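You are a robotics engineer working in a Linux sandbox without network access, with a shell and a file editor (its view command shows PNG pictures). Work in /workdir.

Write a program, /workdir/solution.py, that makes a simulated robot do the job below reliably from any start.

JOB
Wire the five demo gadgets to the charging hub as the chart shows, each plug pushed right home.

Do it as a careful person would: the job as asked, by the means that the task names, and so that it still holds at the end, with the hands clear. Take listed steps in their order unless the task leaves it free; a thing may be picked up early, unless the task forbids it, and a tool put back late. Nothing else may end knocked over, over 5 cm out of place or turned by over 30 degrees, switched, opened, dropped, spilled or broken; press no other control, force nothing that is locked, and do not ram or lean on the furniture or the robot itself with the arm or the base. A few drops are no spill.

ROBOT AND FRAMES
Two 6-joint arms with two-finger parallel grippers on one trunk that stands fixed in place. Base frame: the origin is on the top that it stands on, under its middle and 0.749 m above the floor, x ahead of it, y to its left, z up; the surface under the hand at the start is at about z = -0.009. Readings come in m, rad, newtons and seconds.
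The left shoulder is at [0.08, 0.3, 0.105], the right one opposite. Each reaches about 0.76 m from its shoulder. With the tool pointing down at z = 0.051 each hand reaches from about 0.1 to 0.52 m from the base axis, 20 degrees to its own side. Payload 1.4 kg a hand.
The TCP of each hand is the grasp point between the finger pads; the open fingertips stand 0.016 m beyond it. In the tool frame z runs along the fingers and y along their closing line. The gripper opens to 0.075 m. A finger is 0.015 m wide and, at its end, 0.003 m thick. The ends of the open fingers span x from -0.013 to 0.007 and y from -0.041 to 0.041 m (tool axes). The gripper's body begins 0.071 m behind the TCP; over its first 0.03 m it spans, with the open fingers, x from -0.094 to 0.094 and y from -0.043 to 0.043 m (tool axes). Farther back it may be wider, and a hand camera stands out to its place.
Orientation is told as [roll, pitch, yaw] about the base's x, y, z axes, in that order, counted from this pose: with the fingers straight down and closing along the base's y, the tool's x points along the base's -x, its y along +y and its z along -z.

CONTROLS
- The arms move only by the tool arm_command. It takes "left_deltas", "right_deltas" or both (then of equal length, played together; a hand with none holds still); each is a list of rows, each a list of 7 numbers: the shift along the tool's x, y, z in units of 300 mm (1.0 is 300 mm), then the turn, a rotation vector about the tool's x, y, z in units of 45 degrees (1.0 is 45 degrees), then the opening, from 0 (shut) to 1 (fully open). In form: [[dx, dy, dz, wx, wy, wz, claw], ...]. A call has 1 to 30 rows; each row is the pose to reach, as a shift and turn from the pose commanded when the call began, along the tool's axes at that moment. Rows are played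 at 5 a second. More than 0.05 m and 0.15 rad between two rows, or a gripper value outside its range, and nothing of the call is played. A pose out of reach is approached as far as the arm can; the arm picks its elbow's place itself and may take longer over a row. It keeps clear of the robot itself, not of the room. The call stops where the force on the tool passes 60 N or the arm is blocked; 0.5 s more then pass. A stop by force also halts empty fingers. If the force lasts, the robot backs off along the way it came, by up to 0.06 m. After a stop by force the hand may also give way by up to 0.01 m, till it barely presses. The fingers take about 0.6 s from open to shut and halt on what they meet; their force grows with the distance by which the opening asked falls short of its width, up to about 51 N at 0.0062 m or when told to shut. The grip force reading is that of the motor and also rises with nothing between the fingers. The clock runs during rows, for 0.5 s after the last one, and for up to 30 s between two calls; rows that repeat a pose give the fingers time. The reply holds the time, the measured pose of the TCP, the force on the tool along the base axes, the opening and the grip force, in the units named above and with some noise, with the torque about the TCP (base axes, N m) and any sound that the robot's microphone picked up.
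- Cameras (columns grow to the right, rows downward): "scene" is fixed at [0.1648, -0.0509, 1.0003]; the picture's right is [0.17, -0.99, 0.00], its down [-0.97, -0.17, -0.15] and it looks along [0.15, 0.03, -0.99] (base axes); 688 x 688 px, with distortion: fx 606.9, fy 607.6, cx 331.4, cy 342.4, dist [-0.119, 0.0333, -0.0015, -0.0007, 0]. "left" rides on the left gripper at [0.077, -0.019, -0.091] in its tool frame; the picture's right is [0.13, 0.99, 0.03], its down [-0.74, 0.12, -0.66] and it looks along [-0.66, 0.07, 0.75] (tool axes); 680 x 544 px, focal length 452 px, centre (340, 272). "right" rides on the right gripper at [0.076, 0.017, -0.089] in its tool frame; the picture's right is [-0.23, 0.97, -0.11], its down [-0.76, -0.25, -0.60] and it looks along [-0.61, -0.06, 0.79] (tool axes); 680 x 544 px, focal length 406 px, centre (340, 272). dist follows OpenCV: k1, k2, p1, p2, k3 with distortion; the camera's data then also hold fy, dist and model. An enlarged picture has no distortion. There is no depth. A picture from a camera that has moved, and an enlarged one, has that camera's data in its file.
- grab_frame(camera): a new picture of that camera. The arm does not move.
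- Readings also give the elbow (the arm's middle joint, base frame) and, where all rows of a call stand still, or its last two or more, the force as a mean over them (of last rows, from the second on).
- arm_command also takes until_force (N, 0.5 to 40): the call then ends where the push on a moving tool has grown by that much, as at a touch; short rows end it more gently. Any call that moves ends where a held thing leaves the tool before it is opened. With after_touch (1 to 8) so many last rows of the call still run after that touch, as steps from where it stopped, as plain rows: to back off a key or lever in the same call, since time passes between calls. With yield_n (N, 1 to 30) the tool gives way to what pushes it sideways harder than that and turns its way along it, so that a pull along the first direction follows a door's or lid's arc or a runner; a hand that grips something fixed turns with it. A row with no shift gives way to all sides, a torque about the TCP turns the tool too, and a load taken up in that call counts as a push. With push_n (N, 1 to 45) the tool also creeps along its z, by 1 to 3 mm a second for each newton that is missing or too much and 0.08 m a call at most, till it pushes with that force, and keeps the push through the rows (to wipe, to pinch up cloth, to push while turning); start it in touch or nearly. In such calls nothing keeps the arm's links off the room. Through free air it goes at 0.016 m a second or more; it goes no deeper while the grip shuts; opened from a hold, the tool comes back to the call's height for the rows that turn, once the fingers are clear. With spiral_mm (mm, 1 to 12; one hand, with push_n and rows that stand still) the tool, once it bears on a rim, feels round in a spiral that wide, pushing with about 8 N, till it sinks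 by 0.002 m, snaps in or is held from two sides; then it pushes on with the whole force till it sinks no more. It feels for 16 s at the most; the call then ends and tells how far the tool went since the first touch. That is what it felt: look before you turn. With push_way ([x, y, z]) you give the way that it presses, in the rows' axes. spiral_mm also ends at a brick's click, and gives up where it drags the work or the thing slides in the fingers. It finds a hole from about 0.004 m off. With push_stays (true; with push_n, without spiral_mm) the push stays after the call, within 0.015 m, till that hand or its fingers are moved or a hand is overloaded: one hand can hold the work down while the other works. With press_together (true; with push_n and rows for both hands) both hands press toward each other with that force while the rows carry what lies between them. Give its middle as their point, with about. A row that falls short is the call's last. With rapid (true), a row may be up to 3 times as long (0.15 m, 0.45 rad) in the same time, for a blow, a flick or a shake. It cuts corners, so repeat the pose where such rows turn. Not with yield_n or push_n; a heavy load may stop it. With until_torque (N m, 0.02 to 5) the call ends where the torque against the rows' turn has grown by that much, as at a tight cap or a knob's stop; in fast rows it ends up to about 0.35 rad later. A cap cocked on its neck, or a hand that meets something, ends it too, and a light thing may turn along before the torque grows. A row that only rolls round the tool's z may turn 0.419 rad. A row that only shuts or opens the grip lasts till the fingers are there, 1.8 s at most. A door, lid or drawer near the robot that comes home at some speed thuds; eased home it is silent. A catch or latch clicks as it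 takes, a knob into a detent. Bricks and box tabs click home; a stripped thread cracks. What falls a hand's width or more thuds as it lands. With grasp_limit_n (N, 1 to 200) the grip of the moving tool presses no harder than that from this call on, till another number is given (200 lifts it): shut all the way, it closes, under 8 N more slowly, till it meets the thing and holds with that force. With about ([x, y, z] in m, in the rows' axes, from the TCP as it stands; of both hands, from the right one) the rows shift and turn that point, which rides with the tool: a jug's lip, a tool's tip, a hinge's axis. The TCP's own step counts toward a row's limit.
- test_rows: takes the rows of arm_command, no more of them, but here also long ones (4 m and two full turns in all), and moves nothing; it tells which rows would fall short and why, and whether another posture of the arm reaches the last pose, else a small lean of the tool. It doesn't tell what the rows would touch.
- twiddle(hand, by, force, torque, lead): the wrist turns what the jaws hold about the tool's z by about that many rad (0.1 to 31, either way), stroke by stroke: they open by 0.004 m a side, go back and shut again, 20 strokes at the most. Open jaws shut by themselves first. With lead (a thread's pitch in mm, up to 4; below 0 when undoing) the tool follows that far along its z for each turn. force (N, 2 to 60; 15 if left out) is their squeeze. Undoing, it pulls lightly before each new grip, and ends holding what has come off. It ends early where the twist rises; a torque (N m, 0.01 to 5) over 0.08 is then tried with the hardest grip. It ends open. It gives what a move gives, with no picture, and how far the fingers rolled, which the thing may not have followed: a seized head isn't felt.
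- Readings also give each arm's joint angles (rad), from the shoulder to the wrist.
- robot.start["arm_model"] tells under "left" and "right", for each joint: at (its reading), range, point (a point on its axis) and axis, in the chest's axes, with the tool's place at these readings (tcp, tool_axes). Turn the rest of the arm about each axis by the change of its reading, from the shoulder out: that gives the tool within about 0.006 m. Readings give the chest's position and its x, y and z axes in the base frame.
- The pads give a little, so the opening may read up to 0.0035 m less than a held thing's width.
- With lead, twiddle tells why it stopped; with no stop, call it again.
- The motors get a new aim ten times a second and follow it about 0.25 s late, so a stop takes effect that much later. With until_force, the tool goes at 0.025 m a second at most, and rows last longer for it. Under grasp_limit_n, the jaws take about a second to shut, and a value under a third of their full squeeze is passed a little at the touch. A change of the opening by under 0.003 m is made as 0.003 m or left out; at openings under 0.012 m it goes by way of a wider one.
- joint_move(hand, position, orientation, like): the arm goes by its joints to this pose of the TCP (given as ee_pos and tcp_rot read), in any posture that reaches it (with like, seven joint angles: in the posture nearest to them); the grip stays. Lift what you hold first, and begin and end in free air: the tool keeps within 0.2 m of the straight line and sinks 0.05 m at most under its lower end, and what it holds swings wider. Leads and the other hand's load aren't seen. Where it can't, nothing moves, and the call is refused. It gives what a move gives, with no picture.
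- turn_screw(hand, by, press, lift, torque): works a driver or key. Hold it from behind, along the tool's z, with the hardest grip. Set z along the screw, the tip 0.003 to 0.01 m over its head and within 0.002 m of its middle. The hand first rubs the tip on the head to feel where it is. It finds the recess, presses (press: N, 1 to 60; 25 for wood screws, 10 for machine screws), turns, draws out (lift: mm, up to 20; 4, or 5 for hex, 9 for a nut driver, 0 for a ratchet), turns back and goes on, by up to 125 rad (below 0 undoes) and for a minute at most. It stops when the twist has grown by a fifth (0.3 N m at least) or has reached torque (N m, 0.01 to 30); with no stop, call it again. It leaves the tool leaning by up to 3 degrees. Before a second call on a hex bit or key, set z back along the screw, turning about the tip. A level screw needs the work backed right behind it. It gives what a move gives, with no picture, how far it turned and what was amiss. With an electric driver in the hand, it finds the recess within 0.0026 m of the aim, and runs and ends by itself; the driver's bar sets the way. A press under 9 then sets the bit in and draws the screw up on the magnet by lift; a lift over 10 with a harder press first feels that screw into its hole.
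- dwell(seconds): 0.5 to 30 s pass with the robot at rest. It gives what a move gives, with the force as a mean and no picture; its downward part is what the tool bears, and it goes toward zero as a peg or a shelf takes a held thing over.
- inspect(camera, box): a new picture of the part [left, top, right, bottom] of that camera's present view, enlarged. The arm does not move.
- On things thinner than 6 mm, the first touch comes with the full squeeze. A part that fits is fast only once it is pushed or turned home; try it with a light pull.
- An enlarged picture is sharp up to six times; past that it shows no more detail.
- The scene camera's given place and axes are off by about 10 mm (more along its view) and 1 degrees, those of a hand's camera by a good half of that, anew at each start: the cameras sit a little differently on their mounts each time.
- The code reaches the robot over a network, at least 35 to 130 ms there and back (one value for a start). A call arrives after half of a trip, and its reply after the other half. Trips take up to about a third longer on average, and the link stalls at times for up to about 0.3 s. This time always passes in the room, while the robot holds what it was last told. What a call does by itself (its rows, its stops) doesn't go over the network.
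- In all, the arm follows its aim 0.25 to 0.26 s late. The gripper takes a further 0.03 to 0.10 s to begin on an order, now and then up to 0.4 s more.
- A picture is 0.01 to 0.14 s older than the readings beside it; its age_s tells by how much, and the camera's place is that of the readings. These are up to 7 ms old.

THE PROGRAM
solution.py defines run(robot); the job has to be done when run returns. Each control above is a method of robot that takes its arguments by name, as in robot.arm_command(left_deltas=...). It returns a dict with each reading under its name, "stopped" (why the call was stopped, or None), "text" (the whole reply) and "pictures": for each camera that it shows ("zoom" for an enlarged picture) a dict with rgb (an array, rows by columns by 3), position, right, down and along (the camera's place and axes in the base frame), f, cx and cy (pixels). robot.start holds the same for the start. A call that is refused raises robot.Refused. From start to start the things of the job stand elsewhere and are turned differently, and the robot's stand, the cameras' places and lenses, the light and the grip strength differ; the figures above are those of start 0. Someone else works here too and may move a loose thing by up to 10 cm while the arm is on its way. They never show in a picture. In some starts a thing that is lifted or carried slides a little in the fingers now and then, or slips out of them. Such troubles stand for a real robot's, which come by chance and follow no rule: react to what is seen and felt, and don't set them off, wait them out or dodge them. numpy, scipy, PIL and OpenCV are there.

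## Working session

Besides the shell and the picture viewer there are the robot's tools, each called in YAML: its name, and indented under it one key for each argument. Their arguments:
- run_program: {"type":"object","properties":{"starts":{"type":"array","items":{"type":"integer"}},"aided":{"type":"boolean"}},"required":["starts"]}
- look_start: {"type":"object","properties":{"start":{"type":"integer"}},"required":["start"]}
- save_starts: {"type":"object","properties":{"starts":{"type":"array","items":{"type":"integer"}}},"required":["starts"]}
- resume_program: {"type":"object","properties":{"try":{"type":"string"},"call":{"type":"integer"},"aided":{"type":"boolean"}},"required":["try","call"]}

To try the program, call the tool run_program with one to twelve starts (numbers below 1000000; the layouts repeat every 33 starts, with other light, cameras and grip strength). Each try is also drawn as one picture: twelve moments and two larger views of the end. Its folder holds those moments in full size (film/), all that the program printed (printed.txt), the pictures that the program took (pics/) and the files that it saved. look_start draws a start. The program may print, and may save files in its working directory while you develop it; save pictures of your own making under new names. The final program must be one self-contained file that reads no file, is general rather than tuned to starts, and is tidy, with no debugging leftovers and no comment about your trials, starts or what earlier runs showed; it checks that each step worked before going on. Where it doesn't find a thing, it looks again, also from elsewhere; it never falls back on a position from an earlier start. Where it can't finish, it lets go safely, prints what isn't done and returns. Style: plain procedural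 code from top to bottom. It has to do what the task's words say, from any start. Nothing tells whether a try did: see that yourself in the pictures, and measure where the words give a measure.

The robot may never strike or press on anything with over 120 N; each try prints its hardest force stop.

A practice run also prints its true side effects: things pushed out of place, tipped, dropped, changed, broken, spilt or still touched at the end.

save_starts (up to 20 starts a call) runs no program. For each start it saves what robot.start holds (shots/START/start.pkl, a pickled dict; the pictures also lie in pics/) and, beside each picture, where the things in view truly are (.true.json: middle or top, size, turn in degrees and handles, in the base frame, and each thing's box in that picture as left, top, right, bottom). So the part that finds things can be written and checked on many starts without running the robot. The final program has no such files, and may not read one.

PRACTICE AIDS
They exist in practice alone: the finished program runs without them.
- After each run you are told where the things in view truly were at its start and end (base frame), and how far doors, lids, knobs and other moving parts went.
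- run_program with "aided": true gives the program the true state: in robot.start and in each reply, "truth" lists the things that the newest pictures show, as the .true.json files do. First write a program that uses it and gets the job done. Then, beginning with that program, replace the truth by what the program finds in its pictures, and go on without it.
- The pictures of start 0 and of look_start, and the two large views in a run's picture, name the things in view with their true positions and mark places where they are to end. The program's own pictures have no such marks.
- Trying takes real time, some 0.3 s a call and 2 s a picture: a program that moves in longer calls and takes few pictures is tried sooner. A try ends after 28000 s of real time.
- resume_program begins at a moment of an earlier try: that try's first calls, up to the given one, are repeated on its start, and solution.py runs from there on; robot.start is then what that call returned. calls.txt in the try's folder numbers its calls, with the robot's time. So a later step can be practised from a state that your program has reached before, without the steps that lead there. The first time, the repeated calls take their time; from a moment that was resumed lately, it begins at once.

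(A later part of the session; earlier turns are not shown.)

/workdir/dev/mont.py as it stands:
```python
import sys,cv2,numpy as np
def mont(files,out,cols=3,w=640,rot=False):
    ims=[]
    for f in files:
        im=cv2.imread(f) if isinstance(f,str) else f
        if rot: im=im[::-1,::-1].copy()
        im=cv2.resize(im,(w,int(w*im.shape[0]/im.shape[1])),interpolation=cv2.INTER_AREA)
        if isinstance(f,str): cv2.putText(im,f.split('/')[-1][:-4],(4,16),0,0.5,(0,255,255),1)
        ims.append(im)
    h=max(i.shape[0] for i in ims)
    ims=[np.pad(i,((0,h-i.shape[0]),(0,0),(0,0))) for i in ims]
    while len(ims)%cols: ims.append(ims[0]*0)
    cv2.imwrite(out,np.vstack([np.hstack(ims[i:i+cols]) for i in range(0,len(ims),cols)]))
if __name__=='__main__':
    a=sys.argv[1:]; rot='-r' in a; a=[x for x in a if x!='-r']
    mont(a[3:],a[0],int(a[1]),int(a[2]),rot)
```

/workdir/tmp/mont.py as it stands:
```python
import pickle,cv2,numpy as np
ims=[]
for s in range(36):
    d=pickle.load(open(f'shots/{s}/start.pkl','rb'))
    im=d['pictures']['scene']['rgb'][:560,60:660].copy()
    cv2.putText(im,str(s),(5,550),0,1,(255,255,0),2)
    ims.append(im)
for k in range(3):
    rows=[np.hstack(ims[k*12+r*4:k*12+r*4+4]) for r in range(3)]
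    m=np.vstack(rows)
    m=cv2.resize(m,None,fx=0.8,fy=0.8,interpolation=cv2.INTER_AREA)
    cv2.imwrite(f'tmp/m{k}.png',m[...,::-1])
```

```bash
cd /workdir && cat src/e_rig.py src/f_hand.py dev/tail.py dev/env.py
```

```text
# ---------------------------------------------------------------- hub and gadgets, seen from a hand

def gripper_mask(picture, margin):
    """Where the hand's own fingers and body fill its camera's picture."""
    mask = np.zeros(picture["rgb"].shape[:2], np.uint8)
    parts = [[(x, y, z) for x in (-95, 7) for y in (-50, 50) for z in (-66, -120)]]
    for side in (-1, 1):
        sections = [[(x, side * (picture["gap"] / MM / 2 + y), z) for x in (front, 6.5) for y in (0, thick)]
                    for z, front, thick in ((16, -7, 3), (-10, -32, 8), (-54, -94, 26), (-68, -94, 26))]
        parts += [a + b for a, b in zip(sections, sections[1:])]
    for part in parts:
        pixels = project(picture, picture["p"] + MM * np.array(part) @ picture["R"].T)
        cv2.fillConvexPoly(mask, cv2.convexHull(np.clip(pixels, -2e4, 2e4).astype(np.int32)), 1)
    return cv2.dilate(mask, np.ones((3, 3)), iterations=int(margin * picture["f"] / 0.13))


def lean_of_hand(picture, rig):
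    """Turn from the hand's attitude as read to its true one, from the rig's level and upright edges."""
    ends = cv2.createLineSegmentDetector().detect(cv2.cvtColor(picture["rgb"], cv2.COLOR_RGB2GRAY))[0]
    ends = np.zeros((0, 2, 2)) if ends is None else ends.reshape(-1, 2, 2)
    length = np.linalg.norm(ends[:, 0] - ends[:, 1], axis=1)
    column, row = np.clip(ends.mean(1).astype(int), 0, np.array(picture["rgb"].shape[1::-1]) - 1).T
    use = (length > 14) & (gripper_mask(picture, 0.003)[row, column] == 0)
    ends, length = ends[use], length[use]
    a, b = rays(picture, ends[:, 0]), rays(picture, ends[:, 1])
    normal, middle = unit(np.cross(a, b)), unit(a + b)
    eye, way = (picture["position"] - rig["origin"]) @ rig["axes"], middle @ rig["axes"]
    hit = eye + way * (0.06 - eye[0]) / np.maximum(way[:, :1], 0.01)
    allowed = np.column_stack([(hit[:, 2] < 0.045) & (np.abs(hit[:, 1]) < 0.27)] * 2 + [hit[:, 2] > 0.0])
    spread = np.hypot(0.15 * DEG, 1.6 / length ** 1.5)[:, None]
    foreshortening = np.sqrt(np.maximum(1 - way ** 2, 0.1))

    def misfit(w, slack):
        angles = np.abs(normal @ turn(w).T @ rig["axes"]) / foreshortening
        errors = np.where(allowed, angles / np.hypot(spread, slack), 99).min(1)
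        return np.r_[np.sqrt(length / 30) * errors / np.sqrt(1 + errors ** 2 / 3), w / (3 * DEG)]

    w = np.zeros(3)
    for slack in np.array([3, 1.5, 0.7, 0.3, 0]) * DEG:
        w = optimize.least_squares(misfit, w, args=(slack,), x_scale=DEG).x
    rig["dbg"] = ends, misfit(w, 0)[:-3] / np.sqrt(length / 30)  # DEV
    return turn(w)


def socket_edge(kind):
    """Points round a socket's opening in eight stretches, and the outward direction at each, as (left, up)."""
    half = SOCKET_SIZE[kind] / 2
    if kind == "round":
        angles = (np.arange(40).reshape(8, 5) - 2) * 9 * DEG
        normals = np.dstack([np.cos(angles), np.sin(angles)])
        return half * normals, normals
    points = [[(x, side) for x in third] for side in (1, -1) for third in np.linspace(-0.85, 0.85, 15).reshape(3, 5)]
    points += [[(side, y) for y in np.linspace(-0.6, 0.6, 5)] for side in (1, -1)]
    return half * np.array(points), np.trunc(points)


def socket_scores(image, step, kind, scales):
    """How well a socket's light rim fits at each pixel of a squared-up face, and at which scale."""
    light = np.log(cv2.GaussianBlur(image.mean(2), (0, 0), 1) + 10)
    slope = np.dstack(np.gradient(light)[::-1])
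    steepness = np.linalg.norm(slope, axis=2) + 1e-6
    points, normals = socket_edge(kind)
    rises = [np.tanh(steepness / 0.04) * np.maximum(slope @ n.astype(np.float32) / steepness, 0) ** 3 for n in normals[:, 2]]
    scores = []
    for scale in scales:
        shifts = -np.round(points * scale / step).astype(int)
        stretches = np.sort([np.mean([np.roll(rise, shift, (1, 0)) for shift in stretch], 0)
                             for rise, stretch in zip(rises, shifts)], axis=0)
        scores.append(0.6 * stretches.mean(0) + 0.4 * stretches[:2].mean(0))
    return np.max(scores, 0), scales[np.argmax(scores, 0)]


def find_socket(picture, rig, kind, scale, expected, reach):
    """Place of a socket near the expected one, its distance taken from its size, and how well it fits."""
    across, step = rig["axes"][:, 1], 0.15 * MM
    span = np.arange(-reach - 0.009, reach + 0.009, step)
    face = grid(expected, UP, span, across, span)
    image = picture["rgb"].astype(np.float32)
    scores, scales = socket_scores(sample(image, project(picture, face)), step, kind, scale * np.arange(0.85, 1.17, 0.03))
    scores[np.linalg.norm(face - expected, axis=2) > reach] = 0
    best = np.unravel_index(scores.argmax(), scores.shape)
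    centre, seen_scale = face[best], scales[best]
    points, normals = socket_edge(kind)
    offsets = np.arange(-0.5, 0.51, 0.02) * MM
    grey = cv2.GaussianBlur(image.mean(2), (0, 0), 0.7)
    for _ in range(2):
        flat = (points * seen_scale).reshape(40, 1, 2) + normals.reshape(40, 1, 2) * offsets[:, None]
        profiles = sample(grey, project(picture, centre + flat @ [across, UP])).reshape(8, 5, -1).mean(1)
        found = offsets[ndimage.gaussian_filter1d(profiles, 3, order=1).argmax(1)]
        design = np.column_stack([normals[:, 2], (points * normals).sum(2)[:, 2] / points.max()])
        x = optimize.least_squares(lambda x: np.r_[(design @ x - found / MM) / 0.05, x], np.zeros(3), loss="soft_l1").x * MM
        centre, seen_scale = centre + x[:2] @ [across, UP], seen_scale + x[2] / points.max()
    picture["dbg"] = centre + (points * seen_scale).reshape(40, 2) @ [across, UP], found - design @ x, seen_scale  # DEV
    return picture["position"] + (centre - picture["position"]) * scale / seen_scale, scores[best]


def find_ports(picture, rig):
    """Place of the hub's middle port, from the row of five, and how well the row fits."""
    step = 0.25 * MM
    face = grid(rig["origin"] + UP * PORT_HEIGHT, UP, np.arange(-0.05, 0.05, step), rig["axes"][:, 1], np.arange(-0.18, 0.18, step))
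    image = sample(picture["rgb"].astype(np.float32), project(picture, face))
    unseen = ndimage.minimum_filter(image.max(2), (20, 50)) == 0
    best = (None, 0)
    for nearness in np.arange(0.8, 1.25, 0.04):
        scores, _ = socket_scores(image, step, "large", np.array([nearness * rig["pitch"] / PORT_PITCH]))
        scores = cv2.GaussianBlur(cv2.dilate(scores, np.ones((5, 5))), (0, 0), 1)
        scores[unseen] = 0.45
        for pitch in range(int((nearness - 0.02) * rig["pitch"] / step), int((nearness + 0.02) * rig["pitch"] / step) + 1):
            row = np.mean([np.roll(scores, k * pitch, 1) for k in range(-2, 3)], 0)
            if row.max() > best[1]:
                seen = face[np.unravel_index(row.argmax(), row.shape)]
                best = picture["position"] + (seen - picture["position"]) * rig["pitch"] / (pitch * step), row.max()
    return best


def body_points(size):
    """Corners of a plug's body: a bevelled box with rounded long edges, about its middle."""
    length, width, height, radius = size[:4]
    angles = np.concatenate([np.linspace(k * 90, k * 90 + 90, 5) for k in range(4)]) * DEG
    corners = np.repeat([[1, 1], [-1, 1], [-1, -1], [1, -1]], 5, axis=0) * (np.array([width, height]) / 2 - radius)
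    ways = np.column_stack([np.cos(angles), np.sin(angles)])
    rings = ((0, 0.4 * radius), (0.4 * radius, 0), (length - 0.15 * radius, 0), (length, 0.15 * radius))
    return np.vstack([np.column_stack([np.full(20, x - length / 2), corners + (radius - cut) * ways]) for x, cut in rings])


def outline(picture, body, p, R):
    """Evenly spaced points of the body's outline (plug frame) and the outward direction at each (picture)."""
    pixels = project(picture, p + body @ R.T)
    order = cv2.convexHull(pixels.astype(np.float32), returnPoints=False)[:, 0]
    order = np.r_[order, order[0]]
    edges = np.diff(pixels[order], axis=0)
    run = np.r_[0, np.cumsum(np.linalg.norm(edges, axis=1))]
    where = np.interp((np.arange(100) + 0.5) / 100 * run[-1], run, np.arange(len(run)))
    k, share = where.astype(int), (where % 1)[:, None]
    return body[order[k]] * (1 - share) + body[order[k + 1]] * share, unit(edges[k][:, ::-1] * [1, -1])


def colour_edges(image, mask, pixels, normals, reach):
    """How far along each normal the colour ends, and whether it clearly does."""
    steps = np.arange(-reach - 4, reach + 5)
    cover = sample(mask, pixels[:, None] + normals[:, None] * steps[:, None])
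    k = np.cumsum(cover - 0.5, axis=1)[:, 4:-5].argmax(1) + 4
    near = np.take_along_axis(cover, k[:, None] + np.arange(-3, 5), axis=1)
    clear = (near[:, :3].mean(1) > 0.55) & (near[:, -3:].mean(1) < 0.45)
    shift = steps[k] + 0.5
    colours = sample(image, pixels[:, None] + normals[:, None] * (shift[:, None] + np.arange(-5, 4))[..., None])
    inner, outer = colours[:, :2].mean(1, keepdims=True), colours[:, -2:].mean(1, keepdims=True)
    shares = ((colours - outer) * (inner - outer)).sum(2) / (((inner - outer) ** 2).sum(2) + 1)
    shift += np.clip(shares, 0, 1).sum(1) - 5.5
    found = pixels + normals * shift[:, None]
    return shift, clear & ((found > 5) & (found < np.array(mask.shape[::-1]) - 6)).all(1)


def fit_plug(picture, mask, size, start, prior, spread, hidden=None):
    """Pose of a plug from its outline, and the share of the outline that agrees.

    The prior pose holds within the spread: three lengths and three angles along the prior's own axes.
    Where the hidden mask is set, only the plug's rear end can be seen.
    """
    image, body = picture["rgb"].astype(np.float32), body_points(size)
    per_mm = picture["f"] * MM / ((start[0] - picture["position"]) @ picture["along"])
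    x = np.r_[prior[1].T @ (start[0] - prior[0]), turn_vector(prior[1].T @ start[1])] / spread

    def pose(x):
        return prior[0] + prior[1] @ (x * spread)[:3], prior[1] @ turn((x * spread)[3:])

    def gaps(x):
        p, R = pose(x)
        return ((project(picture, p + points @ R.T) - targets) * normals).sum(1) / per_mm

    def misfit(x, slack):
        errors = gaps(x)[clear] / slack
        return np.r_[errors / np.sqrt(1 + errors ** 2 / 2), x]

    for reach in (5, 4, 3, 2, 1.2, 0.7, 0.5):
        p, R = pose(x)
        points, normals = outline(picture, body, p, R)
        pixels = project(picture, p + points @ R.T)
        shift, clear = colour_edges(image, mask, pixels, normals, int(reach * per_mm) + 1)
        if hidden is not None:
            clear &= (sample(hidden, pixels[None])[0] == 0) | (points[:, 0] < 1.5 * MM - size[0] / 2)
        targets = pixels + normals * shift[:, None]
        x = x + optimize.least_squares(lambda change: misfit(x + change, 0.3 * reach), np.zeros(6), max_nfev=15).x
    picture["dbg"] = pixels, targets, clear, gaps(x)  # DEV
    return (*pose(x), np.mean(clear & (np.abs(gaps(x)) < 0.25)))


def thickest_spot(picture, mask, expected, radius, height):
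    """Where a plug-sized patch of the colour lies near the expected place, at that place's distance."""
    distance = np.linalg.norm(expected - picture["position"])
    per_m = picture["f"] / distance
    depth = cv2.distanceTransform(np.pad(mask > 0.5, 1).astype(np.uint8), cv2.DIST_L2, 5)[1:-1, 1:-1]
    count, _, stats, middles = cv2.connectedComponentsWithStats((depth > 0.5 * height * per_m).astype(np.uint8))
    apart = np.linalg.norm(middles[1:] - project(picture, expected), axis=1) / per_m
    apart[stats[1:, cv2.CC_STAT_AREA] > (0.025 * per_m) ** 2] = np.inf
    if count < 2 or apart.min() > radius:
        return None
    return picture["position"] + distance * rays(picture, middles[1 + apart.argmin()])


def fingertip_offset(pictures, gap):
    """Shift of the camera (tool axes) that puts the fingertips where they really are.

    The pictures show the same open fingers against different parts of the table.
    """
    step = 0.15 * MM
    plane = grid(FINGERTIP, UP, np.arange(-0.035, 0.045, step), np.eye(3)[1], np.arange(-0.06, 0.06, step))
    dark = np.ones(plane.shape[:2], np.uint8)
    for picture in pictures:
        value = cv2.GaussianBlur(picture["rgb"].max(2), (0, 0), 1)
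        limit = np.percentile(value, [4, 65]) @ [0.55, 0.45]
        dark &= sample((value < limit).astype(np.uint8), project(picture, picture["p"] + plane @ picture["R"].T))
    _, labels, stats, _ = cv2.connectedComponentsWithStats(cv2.morphologyEx(dark, cv2.MORPH_OPEN, np.ones((7, 7))))
    tips = []
    for label in 1 + np.argsort(-stats[1:, cv2.CC_STAT_AREA])[:2]:
        rows, columns = np.nonzero(labels == label)
        end = columns[rows > rows.max() - 10]
        if np.ptp(end) * step < 0.005:
            tips.append(plane[rows.max(), 0] + [0, step * end.mean(), 0])
    if len(tips) < 2 or abs(tips[0][2] - tips[1][2]) > 0.004:
        return None
    scale = (gap + FINGERTIP_THICKNESS) / np.linalg.norm(tips[0] - tips[1])
    eye = (pictures[0]["position"] - pictures[0]["p"]) @ pictures[0]["R"]
    offset = FINGERTIP - (eye + scale * (np.mean(tips, 0) - eye))
    print("tips", mm(tips), round(scale, 4), mm(offset))  # DEV
    return offset if np.linalg.norm(offset) < 0.03 else None




import builtins, pickle, traceback
_N = [0, 0.0]
def print(*a): builtins.print('[%d %.0f]' % tuple(_N), ' '.join(map(str, a)).replace(',', '').replace('.0 ', ' ').replace('.0]', ']'), file=open('out.txt', 'a'))
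def mm(v, d=1): return np.round(np.asarray(v) * 1000, d).tolist()
def dg(v, d=1): return np.round(np.degrees(v), d).tolist()
def dump(name, x): pickle.dump(x, open('%04d_%s.pkl' % (_N[0], name), 'wb'))
class _Spy:
    def __init__(s, r): s._r = r; s.start = r.start; s.truth = {}
    def __getstate__(s): return {}
    def __getattr__(s, n):
        if n.startswith('_'): raise AttributeError(n)
        f = getattr(s._r, n)
        if n == 'Refused' or not callable(f): return f
        def g(**k):
            x = f(**k); _N[0] += 1; _N[1] = x.get('t', _N[1])
            for t in x.get('truth') or []: s.truth[t['name']] = t
            for l in x['text'].splitlines():
                if l.startswith('heard'): print(l)
            return x
        return g
_run = run
def run(robot):
    np.set_printoptions(precision=4, suppress=True, linewidth=200)
    try: _run(_Spy(robot))
    except SystemExit: print("LIMIT")
    except Exception: print(traceback.format_exc()); builtins.print(traceback.format_exc()[-200:])

COL=['yellow','red','green','blue','purple']
def tru(world, job):
    t = world['robot'].truth.get('%s %s plug' % (COL[job['lead']], job['kind']))
    return t and (mm(t['centre'], 0), round((t['yaw'] + 270) % 360 - 180), t['tilt'])
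def spy(world, arm, job, tag):
    if not SPY: return ''
    dump(tag, look(arm, place_of(arm, FINGER_HEEL) - 0.005 * UP, 2.2))
    return tru(world, job)
def report(world, job, plug, step, plugs):
    if _N[1] > LIMIT: raise SystemExit
    print('JOB', COL[job['lead']], job['kind'], 'turn', job['turns'], plug and (mm(plug['centre'][:2], 0), dg(plug['heading'], 0), mm(plug['width']), round(float(plug['score']), 2)), 'truth', tru(world, job),
          step and (step['action'], step['arm']['name'], round(float(step['cost']), 2), dg(turn_vector(step['grip'][1] @ FINGERS_DOWN), 0), step.get('lay') and (mm(step['lay'][0][:2], 0), dg(np.arctan2(-step['lay'][1][0, 1], step['lay'][1][1, 1]), 0))))
SPY=1; LIMIT=330
import glob,pickle,sys,json,time
for f in sorted(glob.glob('/workdir/src/*.py')): exec(compile(open(f).read(),f,'exec'))
sys.path.insert(0,'/workdir/dev')
from mont import mont
np.set_printoptions(precision=4,suppress=True,linewidth=200)
def mm(v, d=1): return np.round(np.asarray(v,float) * 1000, d).tolist()
def dg(v, d=1): return np.round(np.degrees(v), d).tolist()
def dump(*a): pass
S17=[0,2,5,7,11,14,18,21,25,27,29,31]
def D17(s): return pickle.load(open(f'/workdir/runs/017_start{s}/D.pkl','rb'))
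def bgr(x): return np.ascontiguousarray(np.clip(x,0,255).astype(np.uint8)[...,::-1]) if x.ndim==3 else cv2.cvtColor(np.clip(x,0,255).astype(np.uint8),cv2.COLOR_GRAY2BGR)
def loadpic(run,n):
    f=glob.glob(f'/workdir/runs/{run}/pics/{n:03d}_*.png')[0]
    d={k:(np.array(v) if isinstance(v,list) else v) for k,v in json.load(open(f[:-4]+'.json')).items()}
    d['rgb']=cv2.imread(f)[...,::-1].copy(); return d
def gridlines(im,rows,cols,st=20):
    im=bgr(im); tol=abs(rows[1]-rows[0])*600
    for v in range(-600,600,st):
        i=np.argmin(abs(rows*1000-v))
        if abs(rows[i]*1000-v)<tol: im[i,::4]=(0,255,255); cv2.putText(im,str(v),(0,int(i)-2),0,0.4,(0,0,255),1)
        j=np.argmin(abs(cols*1000-v))
        if abs(cols[j]*1000-v)<tol: im[::4,j]=(0,255,255); cv2.putText(im,str(v),(int(j)+1,10),0,0.35,(0,0,255),1)
    return im
def sub(f,a,b):
    f='/workdir/src/'+f if '/' not in f else f
    s=open(f).read(); assert s.count(a)==1,(f,a,s.count(a)); open(f,'w').write(s.replace(a,b,1))
def arms0(s=0):
    class Rb: start=pickle.load(open(f'/workdir/shots/{s}/start.pkl','rb'))
    return [make_arm(Rb,n) for n in('left','right')]
def P(run,pat): return sorted(glob.glob(f'/workdir/runs/{run}/*_{pat}.pkl'))
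def ld(f): return pickle.load(open(f,'rb'))
def drawfit(pic,label=''):
    im=bgr(pic['rgb'])
    if isinstance(pic.get('dbg'),tuple) and len(pic['dbg'])==4:
        px,tg,cl,g=pic['dbg']
        for a,c,e in zip(px,cl,g): cv2.circle(im,tuple(np.round(a).astype(int).tolist()),3,(0,255,0) if c and abs(e)<0.25 else (0,255,255) if c else (0,0,255),-1)
    elif isinstance(pic.get('dbg'),tuple):
        for a in project(pic,pic['dbg'][0]): cv2.circle(im,tuple(np.round(a).astype(int).tolist()),2,(0,0,255),-1)
    im=im[::-1,::-1].copy(); cv2.putText(im,label,(8,40),0,1.3,(0,255,255),3); return im
```

```bash
cd /workdir && cut -c1-330 runs/024_start17/out.txt | sed -n 14,200p
```

```text
[29 40]   gadget small [1 0.25] -0.9 [-4.5 2.5] True
[30 40]   gadget small [1 0.42] -3.7 [0.7 2.3] True
[35 49] chart by hand left True
[36 52] chart hues [  49.    5.  138. -135.  -90.]
[36 52] names [  43.   -3.  129. -138.  -92.] [1 2 -1 0 -2] [0.95 0.86 0.86 0.95 0.92] 0.25
[39 52] JOB yellow large turn 1 ([348 172] 62 17.8 1.7) truth ([341 167 2] 62 90) ('plug in' 'right' 0.32 [0 -42 0] None)
[41 59]   spot [6.1 14.6 7.7] [1.8 -3.5 -1.8] 0.89 0.6
[43 61]   refit [-3.7 -0.2 3.6] [0.3 -0.2 0.2] 0.9
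[47 64]   run [1 -0.7 -4.3] [0.4 -0.2 -0] [0.4 -0 2.5]
[48 65]   feel [0.4 0 0]
[49 66]   gap 0.0
[52 68]   refit [-0.3 -1.9 0.2] [0.1 0 -0.1] 0.9
[56 72]   run [-0.7 -2.2 -5.6] [-0.7 -0.6 0.2] [-0.6 -0.3 4.3]
[57 73]   feel [0.8 0.2 0.4]
[58 74]   gap 0.0
[61 76]   refit [-0 -0.5 -0.2] [-0 0.1 -0.1] 0.9
[65 80]   run [-1.8 -1.2 -3.4] [-1.5 -1.3 0.6] [0.3 0.4 5.5]
[67 82]   feel [0.8 0 -0.6] [1 0.3 -1]
[68 83]   gap 0.0
[71 87] RESULT the hub end of lead 1 False
[75 93] JOB red large turn 1 ([213 198] 44 17 1.7) truth ([206 194 2] 44 90) ('plug in' 'left' 0.51 [0 -36 0] None)
[77 98]   spot [-8.4 -5.7 -4] [-3.3 0.3 2.1] 0.9 0.75
[79 99]   refit [-3.6 3.4 1] [-0.4 1.3 -0.4] 0.89
[83 102]   run [2.5 -0.2 2.3] [0.7 -0.2 0.8] [-1.4 0.8 0.3]
[88 106]   feel [0.2 -0.6 -2.1] [-0.7 0.6 -3.7] [-1 -0.1 -5.1] [0 -0.3 -5.2] [-0.1 -0.2 -5.1]
[90 108]   held heel [-10.6 -0.7 -5.4] [-0 -36.3 0.2] 0.51 gap 15.2
[93 110]   refit [2.2 -0.2 -0.6] [0.2 -0.1 0.3] 0.89
[97 114]   run [1.2 -0.8 2.8] [0.2 0.4 0.4] [-0.5 0.5 -0.2]
[101 117]   feel [-0.4 0.4 -2.1] [0.2 0 -3.3] [0.6 0.1 -3.4] [0.3 -0.4 -3.5]
[103 118]   held heel [-5.1 -0.5 -5.3] [0.2 -36.1 0] 0.51 gap 15.2
[105 122]   lean [4.7 0.5 -0.2]
[105 122]   held heel [-3.8 -1.8 -5.5] [-4.4 -37.6 1.2] 0.48 gap 15.2
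[106 122]   socket [7 1 -2.1] 0.99
[111 127]   run [-4.3 1.6 -0] [1.1 0.3 0.3] [1.2 0.4 0.6] [0 -0.4 -0]
[112 127]   held heel [-5.2 -0.8 -5.2] [-0.4 -36 -0.3] 0.5 gap 15.2
[112 127]   close [-2.3 0.1 3.7] 0.99
[119 134]   run [-2.3 2.3 -4.3] [1 -3.3 5.8] [0.4 -0.4 3.8] [-0.2 -0.2 1.5] [-0.2 1.6 -1.4] [-1.2 1.8 -1.4]
[123 137]   feel [2.5 -1.1 0.6] [2.8 -1.3 0.5] [3 -1.6 0.5] [3.3 -1.6 0.3]
[124 137]   touch [-0.9 0.6 -1.1] ([365 10 18] -12 89)
[126 139]   sway [0.4 0.8 -0.4] ([366 9 18] -12 89)
[128 141]   sway [0.7 0.8 -0.4] ([366 9 18] -12 89)
[133 147] heard: snap
[134 147]   push (4 1.5 1 -0.2) (7 2.6 1.5 0.3) (10 4.7 2.3 0.5) (13 8 2.8 1.1) (16 10.9 3.3 1.5) ([372 8 18] -12 90)
[137 149]   rest [6.7 0.1 -0.9] ([372 8 18] -12 89)
[139 152] RESULT the hub end of lead 2 True
[143 157] JOB purple large turn 1 ([274 178] 150 16 1.67) truth ([270 174 2] 150 90) ('shift' 'left' 1.39 [0 0 180] ([285 -46] -169.0))
[145 162]   spot [-9.2 11.5 -18.5] [1.9 -11.3 2.4] 0.85 0.62
[147 164]   refit [3.8 0.7 4] [-2.1 -0.7 1.6] 0.77
[151 167]   run [1.5 1 0.4] [1.3 -0.9 2.7] [0.2 -2.1 4.5]
[153 169]   feel [0.3 -0 -0.2] [0.5 -0.1 -0.4]
[159 180]   feel [0.1 -0.6 -1.6] [0.5 -0.9 -3] [0.9 -0.2 -4.1] [0.3 -1.1 -4.4]
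[161 182] RESULT the hub end of lead 5 False
[165 189] JOB blue large turn 1 ([262 113] 69 16.7 1.69) truth ([255 109 2] 69 90) ('plug in' 'right' 0 [0 -36 0] None)
[167 195]   spot [15.1 14.9 1.3] [1.9 -4.1 -1.6] 0.9 0.84
[169 197]   refit [-4.7 0.4 6.8] [-0.3 0.6 0.3] 0.77
[173 200]   run [2.5 -1.4 -0.5] [-1 0.8 2.5] [-0.2 1 4.1]
[180 206]   feel [-0.5 0.4 -1.9] [-0.8 0.1 -3.2] [-0.9 0.9 -4.2] [-0.3 0.7 -5.9] [-0.7 1.1 -7.9] [-0.8 1.8 -8.5] [-0.5 1.6 -8.6]
[182 207]   held heel [-3.3 0.9 -5.2] [-0.4 -36.4 -1.4] 0.49 gap 15.2
[185 210]   refit [1.5 -1.1 0.4] [0.6 0.3 -0.3] 0.89
[189 213]   run [-0.7 0 1] [-0.3 0.6 3.8] [0.7 0.1 3.6]
[196 218]   feel [0.1 -0.4 -3.6] [0.2 0.2 -4] [0.4 0.3 -7] [1.1 0.2 -7.3] [1.1 -0 -8] [0.9 0.1 -8.2] [0.9 0.1 -8.2]
[198 220]   held heel [-4.4 0.9 -5.3] [0.4 -36.6 -0.5] 0.48 gap 15.2
[200 224]   lean [-3.6 1 1.8]
[200 224]   held heel [-3 1.6 -5.5] [1.5 -36.7 -3] 0.49 gap 15.2
[201 224]   socket [7.5 -1.4 -1] 0.99
[206 229]   run [-2.5 -2.9 -0.7] [0.2 -0.5 -0.4] [-1.2 -0.6 -0.8] [-0 1 0.7]
[207 229]   held heel [-4 0.9 -5.4] [0.7 -36.5 -0.9] 0.48 gap 15.2
[207 229]   close [2.8 -2.8 1.9] 0.56
[214 236]   run [-1.1 -0.3 -2.2] [-1.1 -1.9 -0.8] [-0.4 -0.3 2.1] [-0.7 -0.4 0.5] [-0.6 -0.4 0] [-1.8 0.1 -0.3]
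[215 236]   feel [-0.1 0.2 -0.7]
[216 236]   touch [-5 -0 -1.1] ([348 -74 14] -10 89)
[218 238]   sway [-4.6 0.4 -0.9] ([348 -74 14] -9 89)
[220 241]   sway [-4.4 1.6 -1.1] ([348 -73 14] -9 89)
[227 247]   push (4 -3.8 1.1 -0.9) (7 -3.2 0.6 -0.5) (10 -2.2 0 0.0) (13 -1.1 -0.2 0.1) (16 -0.3 -1.2 0.3) (20 0.6 -1.5 1.0) ([348 -73 14] -9 89)
[230 249]   rest [-5 2.3 -1.6] ([348 -73 14] -9 88)
[236 255]   run [-1.4 -0.6 -2.1] [-2 -1 -0.8] [0.7 -0.6 2.5] [0.9 -0.3 0.2]
[237 255]   held heel [-4 0.9 -5.4] [0.9 -36.4 -0.8] 0.48 gap 15.2
[237 255]   close [2.9 -2.1 1.7] 0.76
[244 261]   run [-0.3 -0.6 -1.8] [-0.8 -0.5 0.1] [-1.8 -2.4 0.2] [-1.7 -0.7 -0.9] [-2.9 0.2 -1.5] [-2.8 0.8 0]
[245 262]   feel [0.1 -0.2 0]
[246 262]   touch [-5.8 0.1 0.8] ([349 -76 18] -9 89)
[248 264]   sway [-5 0.1 1.3] ([350 -76 18] -9 89)
[250 266]   sway [-4.8 0.2 1.5] ([350 -77 18] -9 89)
[255 271] heard: snap
[256 271]   push (4 -4 0.1 1.5) (7 -2.3 -0.4 1.8) (10 -0.6 -1 2.2) (13 2.5 -1.5 2.5) (16 5.2 -2.2 3.0) ([356 -77 18] -9 90)
[259 274]   rest [0.9 0.6 1] ([356 -77 18] -9 89)
[261 276] RESULT the hub end of lead 4 True
[265 280] JOB green large turn 1 ([339 31] 77 15.7 1.46) truth ([333 29 2] 77 90) ('tug' 'right' 2.99 [0 -20 0] ([220 65] -9.0))
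[267 287]   cord at 9 0.7668041
[271 291]   run [1.8 0.9 2.5] [1.2 -0.1 0.6]
[282 300]   feel [-0.4 -0.2 -1] [-0.9 0.1 -2.7] [-1.4 -0.2 -3.4] [-1.1 -0.6 -6.1] [-0.5 -0.6 -7.7] [-0.3 -0.4 -8.9] [-0.9 -0.8 -11.4] [-0.7 -0.6 -12.5] [-0.6 -0.5 -13.6] [-0.9 -0.2 -15] [-0.9 -0.2 -15]
[283 301]   cord gap 1.2
[298 316]   feel [-0.6 -1 -1.9] [0.7 -0.9 -3] [-0.3 -1.1 -4.5] [-0.2 -0.7 -5.3] [0 -0.2 -7.2] [0.4 -0.5 -8.9] [0.2 -1.2 -11.1] [0.4 -0.7 -11.6] [-0.1 -0.5 -14.8] [-0.1 0.2 -14.9] [0.6 0.4 -16.2] [-0.2 0.1 -18.2] [0 0 -18.4] [0.1 -0.1 -18.6]
[300 319] RESULT the hub end of lead 3 False
[304 324] JOB yellow large turn 2 ([348 170] 60 17.9 1.71) truth ([340 165 2] 60 90) ('plug in' 'left' 0.32 [0 -36 0] None)
[306 329]   spot [-3.2 -2.2 -8] [-3.6 0.6 2.1] 0.9 0.6
[308 331]   refit [-1.4 3 2.9] [-0.5 0.6 -0.2] 0.9
[312 334]   run [0.7 1.5 1] [0.6 -1 2] [0.3 -0.8 0.9]
[316 337]   feel [-1 0.4 -1.9] [-0.5 -0.2 -2.2] [-0.5 0.2 -3.5] [-0.3 0.2 -4]
[318 339]   held heel [-7.4 -0.7 -5.3] [-0.2 -35.7 -0.2] 0.51 gap 15.2
[320 343]   lean [2.6 -2.7 -5.6]
[320 343]   held heel [-7.1 -0.8 -5.7] [-1.5 -34.2 6.8] 0.49 gap 15.2
[321 343]   socket [7.4 -9.1 2.8] 0.98
[326 348]   run [-1.6 2 1.1] [-1.2 -0.4 -0.5] [-0.3 -1.1 0.3] [1 -0.1 1]
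[327 348]   held heel [-7.4 -0.7 -5.3] [-0.6 -35.6 0] 0.51 gap 15.2
[327 348]   close [12.6 7.4 -5.3] 0.48
[334 355]   run [-4.5 2.7 -4.4] [2.4 -4.6 4.8] [2.5 -2.2 5] [0.5 0 1.7] [-0.6 1.1 0.4] [-2.5 2 -2.9]
[337 357]   feel [1.1 0.1 -2.3] [2.8 -0.3 -1.5] [3.1 -0.4 -1.6]
[338 357]   touch [-2.7 1.7 -4.5] ([370 44 16] -6 86)
[340 359]   sway [-2.4 2.1 -4.1] ([370 44 16] -6 86)
[342 362]   sway [-2.4 1.2 -4.4] ([370 43 16] -6 85)
[349 368]   push (4 -1.5 1.5 -3.9) (7 -0.9 2 -3.3) (10 -0 2.8 -2.9) (13 1.1 3.1 -2.6) (16 1.6 3.4 -2.2) (20 2.8 3.9 -1.9) ([370 43 16] -7 85)
[352 371]   rest [-2.6 0.7 -5.7] ([370 43 15] -7 85)
[358 377]   run [-3.2 1 -4.5] [0.9 -3.5 6.1] [1.3 -1.4 5.4] [0.9 -0.1 2.2]
[359 377]   held heel [-7.3 -0.7 -5.2] [0.1 -35.7 0] 0.51 gap 15.2
[359 377]   close [32.2 -0.6 -7] 0.37
[366 383]   run [-2.7 -0.1 -2.2] [0.1 -1 3.6] [-0.6 1.6 1.3] [-1.1 1.7 -0.5] [0.4 -0 0] [-0.1 1.9 -0.9]
[368 385]   feel [0.3 -0.9 0.3] [0.7 -0.9 -0.5]
[369 385]   touch [-2.6 1.1 -0.7] ([370 43 20] -6 85)
[371 387]   sway [-2.3 1.4 -0.2] ([370 43 20] -6 85)
[373 389]   sway [-2.4 0.7 -0.4] ([370 42 20] -6 85)
[380 396]   push (4 -1.6 1.1 0.4) (7 -0.8 1.7 0.3) (10 -0.1 2 0.7) (13 0.8 2.4 1.1) (16 1.4 2.9 1.5) (20 2.8 3.5 2.2) ([370 43 20] -6 85)
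[383 399]   rest [-2.8 -0 -1.8] ([370 43 19] -6 85)
[389 405]   run [-3 2.4 -5.4] [1.1 -2.2 4.3] [-0.2 0.3 3.9] [-1.4 0.8 -0.8]
[390 405]   held heel [-7.4 -0.7 -5.2] [0.2 -35.8 -0.1] 0.51 gap 15.2
[390 405]   close [3.8 4.7 -2.8] 0.45
[397 411]   run [-1 1.7 -3.7] [-0.4 -1.4 3.8] [-1.6 -0.5 2] [-1.2 2.2 -1] [0.6 -0.4 -0.2] [-0.1 0 0.2]
[399 412]   feel [0.2 -0.1 -0.4] [0.1 0.1 -0.9]
[400 412]   touch [-3 0.1 -1.4] ([370 42 19] -6 86)
[402 414]   sway [-2.2 0.4 -0.7] ([370 42 20] -6 85)
[404 417]   sway [-2.2 -0.5 -1.1] ([370 41 20] -6 85)
[411 424]   push (4 -1.7 0.1 -0.6) (7 -0.9 0.6 -0.1) (10 0.2 1.2 0.4) (13 0.8 1.6 0.7) (16 1.7 2.1 1.1) (20 2.6 2.7 1.3) ([370 42 20] -6 85)
[414 426]   rest [-3.4 -1.9 -1.2] ([370 42 20] -6 85)
[420 433]   run [-4.1 2.4 -5.1] [1.5 -2.4 5.8] [-0.3 0.4 3.4] [-1.1 1.7 -1]
[421 433]   held heel [-7.4 -0.7 -5.2] [0.3 -35.8 -0] 0.51 gap 15.2
[421 433]   close [7.2 6.3 -3.6] 0.5
[428 439]   run [-1.8 1.9 -3.4] [-0.4 -2 4.6] [-1 1.3 0.9] [-1.2 -0.1 -1.1] [-0.3 0.2 -0.2] [0 0.1 1]
[430 440]   feel [0.3 -0.1 -0] [0.3 -0.2 -0.6]
[431 440]   touch [-2.6 -0.1 0.4] ([370 42 22] -6 86)
[433 443]   sway [-2.1 0.1 0.7] ([370 42 21] -6 86)
[435 445]   sway [-2.2 -0.7 0.9] ([370 41 21] -6 86)
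[442 452]   push (4 -1.7 -0.2 1.1) (7 -0.8 0.5 1.5) (10 0.3 0.9 2.0) (13 0.9 1.3 2.1) (16 1.6 1.8 2.6) (20 2.7 2.6 3.0) ([370 41 21] -7 85)
[445 454]   rest [-3 -1.1 -0.7] ([370 41 20] -7 85)
[451 461]   run [-4.3 1.7 -4.3] [1.9 -1.8 5.6] [-0.1 0.4 1.7] [-0.8 2.1 -1.2]
[452 461]   held heel [-7.4 -0.7 -5.3] [0.3 -35.8 -0] 0.51 gap 15.2
[452 461]   close [6.5 6.5 -3.3] 0.52
[459 467]   run [-1 0.8 -2.4] [-1 0.1 1.6] [-1.2 -1.1 2.5] [-1.2 1.4 -0.3] [0.1 1.7 -0.6] [0.3 0.4 0.4]
[461 468]   feel [0.1 -0.3 -0.5] [0.3 -0.2 -1.4]
[462 468]   touch [-2.5 0.3 0.7] ([370 42 22] -6 86)
[464 471]   sway [-2.2 0.3 1.2] ([370 42 22] -6 86)
[466 473]   sway [-2.2 -0.3 1.1] ([370 41 21] -6 86)
[473 480]   push (4 -1.6 -0.1 1.3) (7 -0.8 0.6 1.8) (10 -0.1 0.9 2.2) (13 0.6 1.4 2.4) (16 1.8 1.9 2.7) (20 2.6 2.5 3.7) ([370 41 22] -6 85)
[476 482]   rest [-3.1 -1.6 -0.7] ([370 41 20] -6 85)
[482 489]   run [-3.8 1.8 -4.3] [1.5 -2.4 4.9] [0.3 -0 2.3] [-1.4 0.7 0.3]
[483 489]   held heel [-7.3 -0.7 -5.3] [0.2 -35.8 0.3] 0.51 gap 15.2
[483 489]   close [-1.9 3.9 -1.7] 0.48
[490 495]   run [-1.9 1.9 -5.2] [-0.5 -0.7 2.8] [-1.7 -0.7 3.9] [-1.2 1.5 0.1] [0.8 -0.8 1] [0.1 0.4 0.2]
[491 496]   feel [0 0 0]
[492 496]   touch [-3 0.4 -1.4] ([370 42 19] -6 86)
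[494 498]   sway [-2.3 0.6 -1.1] ([370 42 19] -6 86)
[496 500]   sway [-2.5 -0.8 -1.2] ([370 41 19] -6 86)
[503 507]   push (4 -2 -0.6 -1.0) (7 -0.9 0.1 -0.4) (10 -0.2 0.8 -0.1) (13 0.6 1.3 0.3) (16 1.3 1.7 0.8) (20 2.7 2.5 1.1) ([370 41 19] -6 85)
[506 510]   rest [-2.6 -1 -3.7] ([370 41 17] -6 85)
[522 525]   feel [-0.3 0.3 -2.1] [-0.3 0.2 -3.7] [-0.5 0.1 -5.8] [0.2 -0.2 -7.4] [0.3 -0.4 -8.9] [-0.2 -0.1 -10.3] [0.5 -0.3 -11.9] [0.1 -1.2 -11.9] [0.1 -0.9 -13.4] [-0.1 -1.7 -15.6] [-0 -0.3 -18.6] [-0.1 -0.7 -19.2] [0.2 -0.5 -19.2] [0.4 -0.8 -19.4]
[524 528] RESULT the hub end of lead 1 False
[528 532] LIMIT
```

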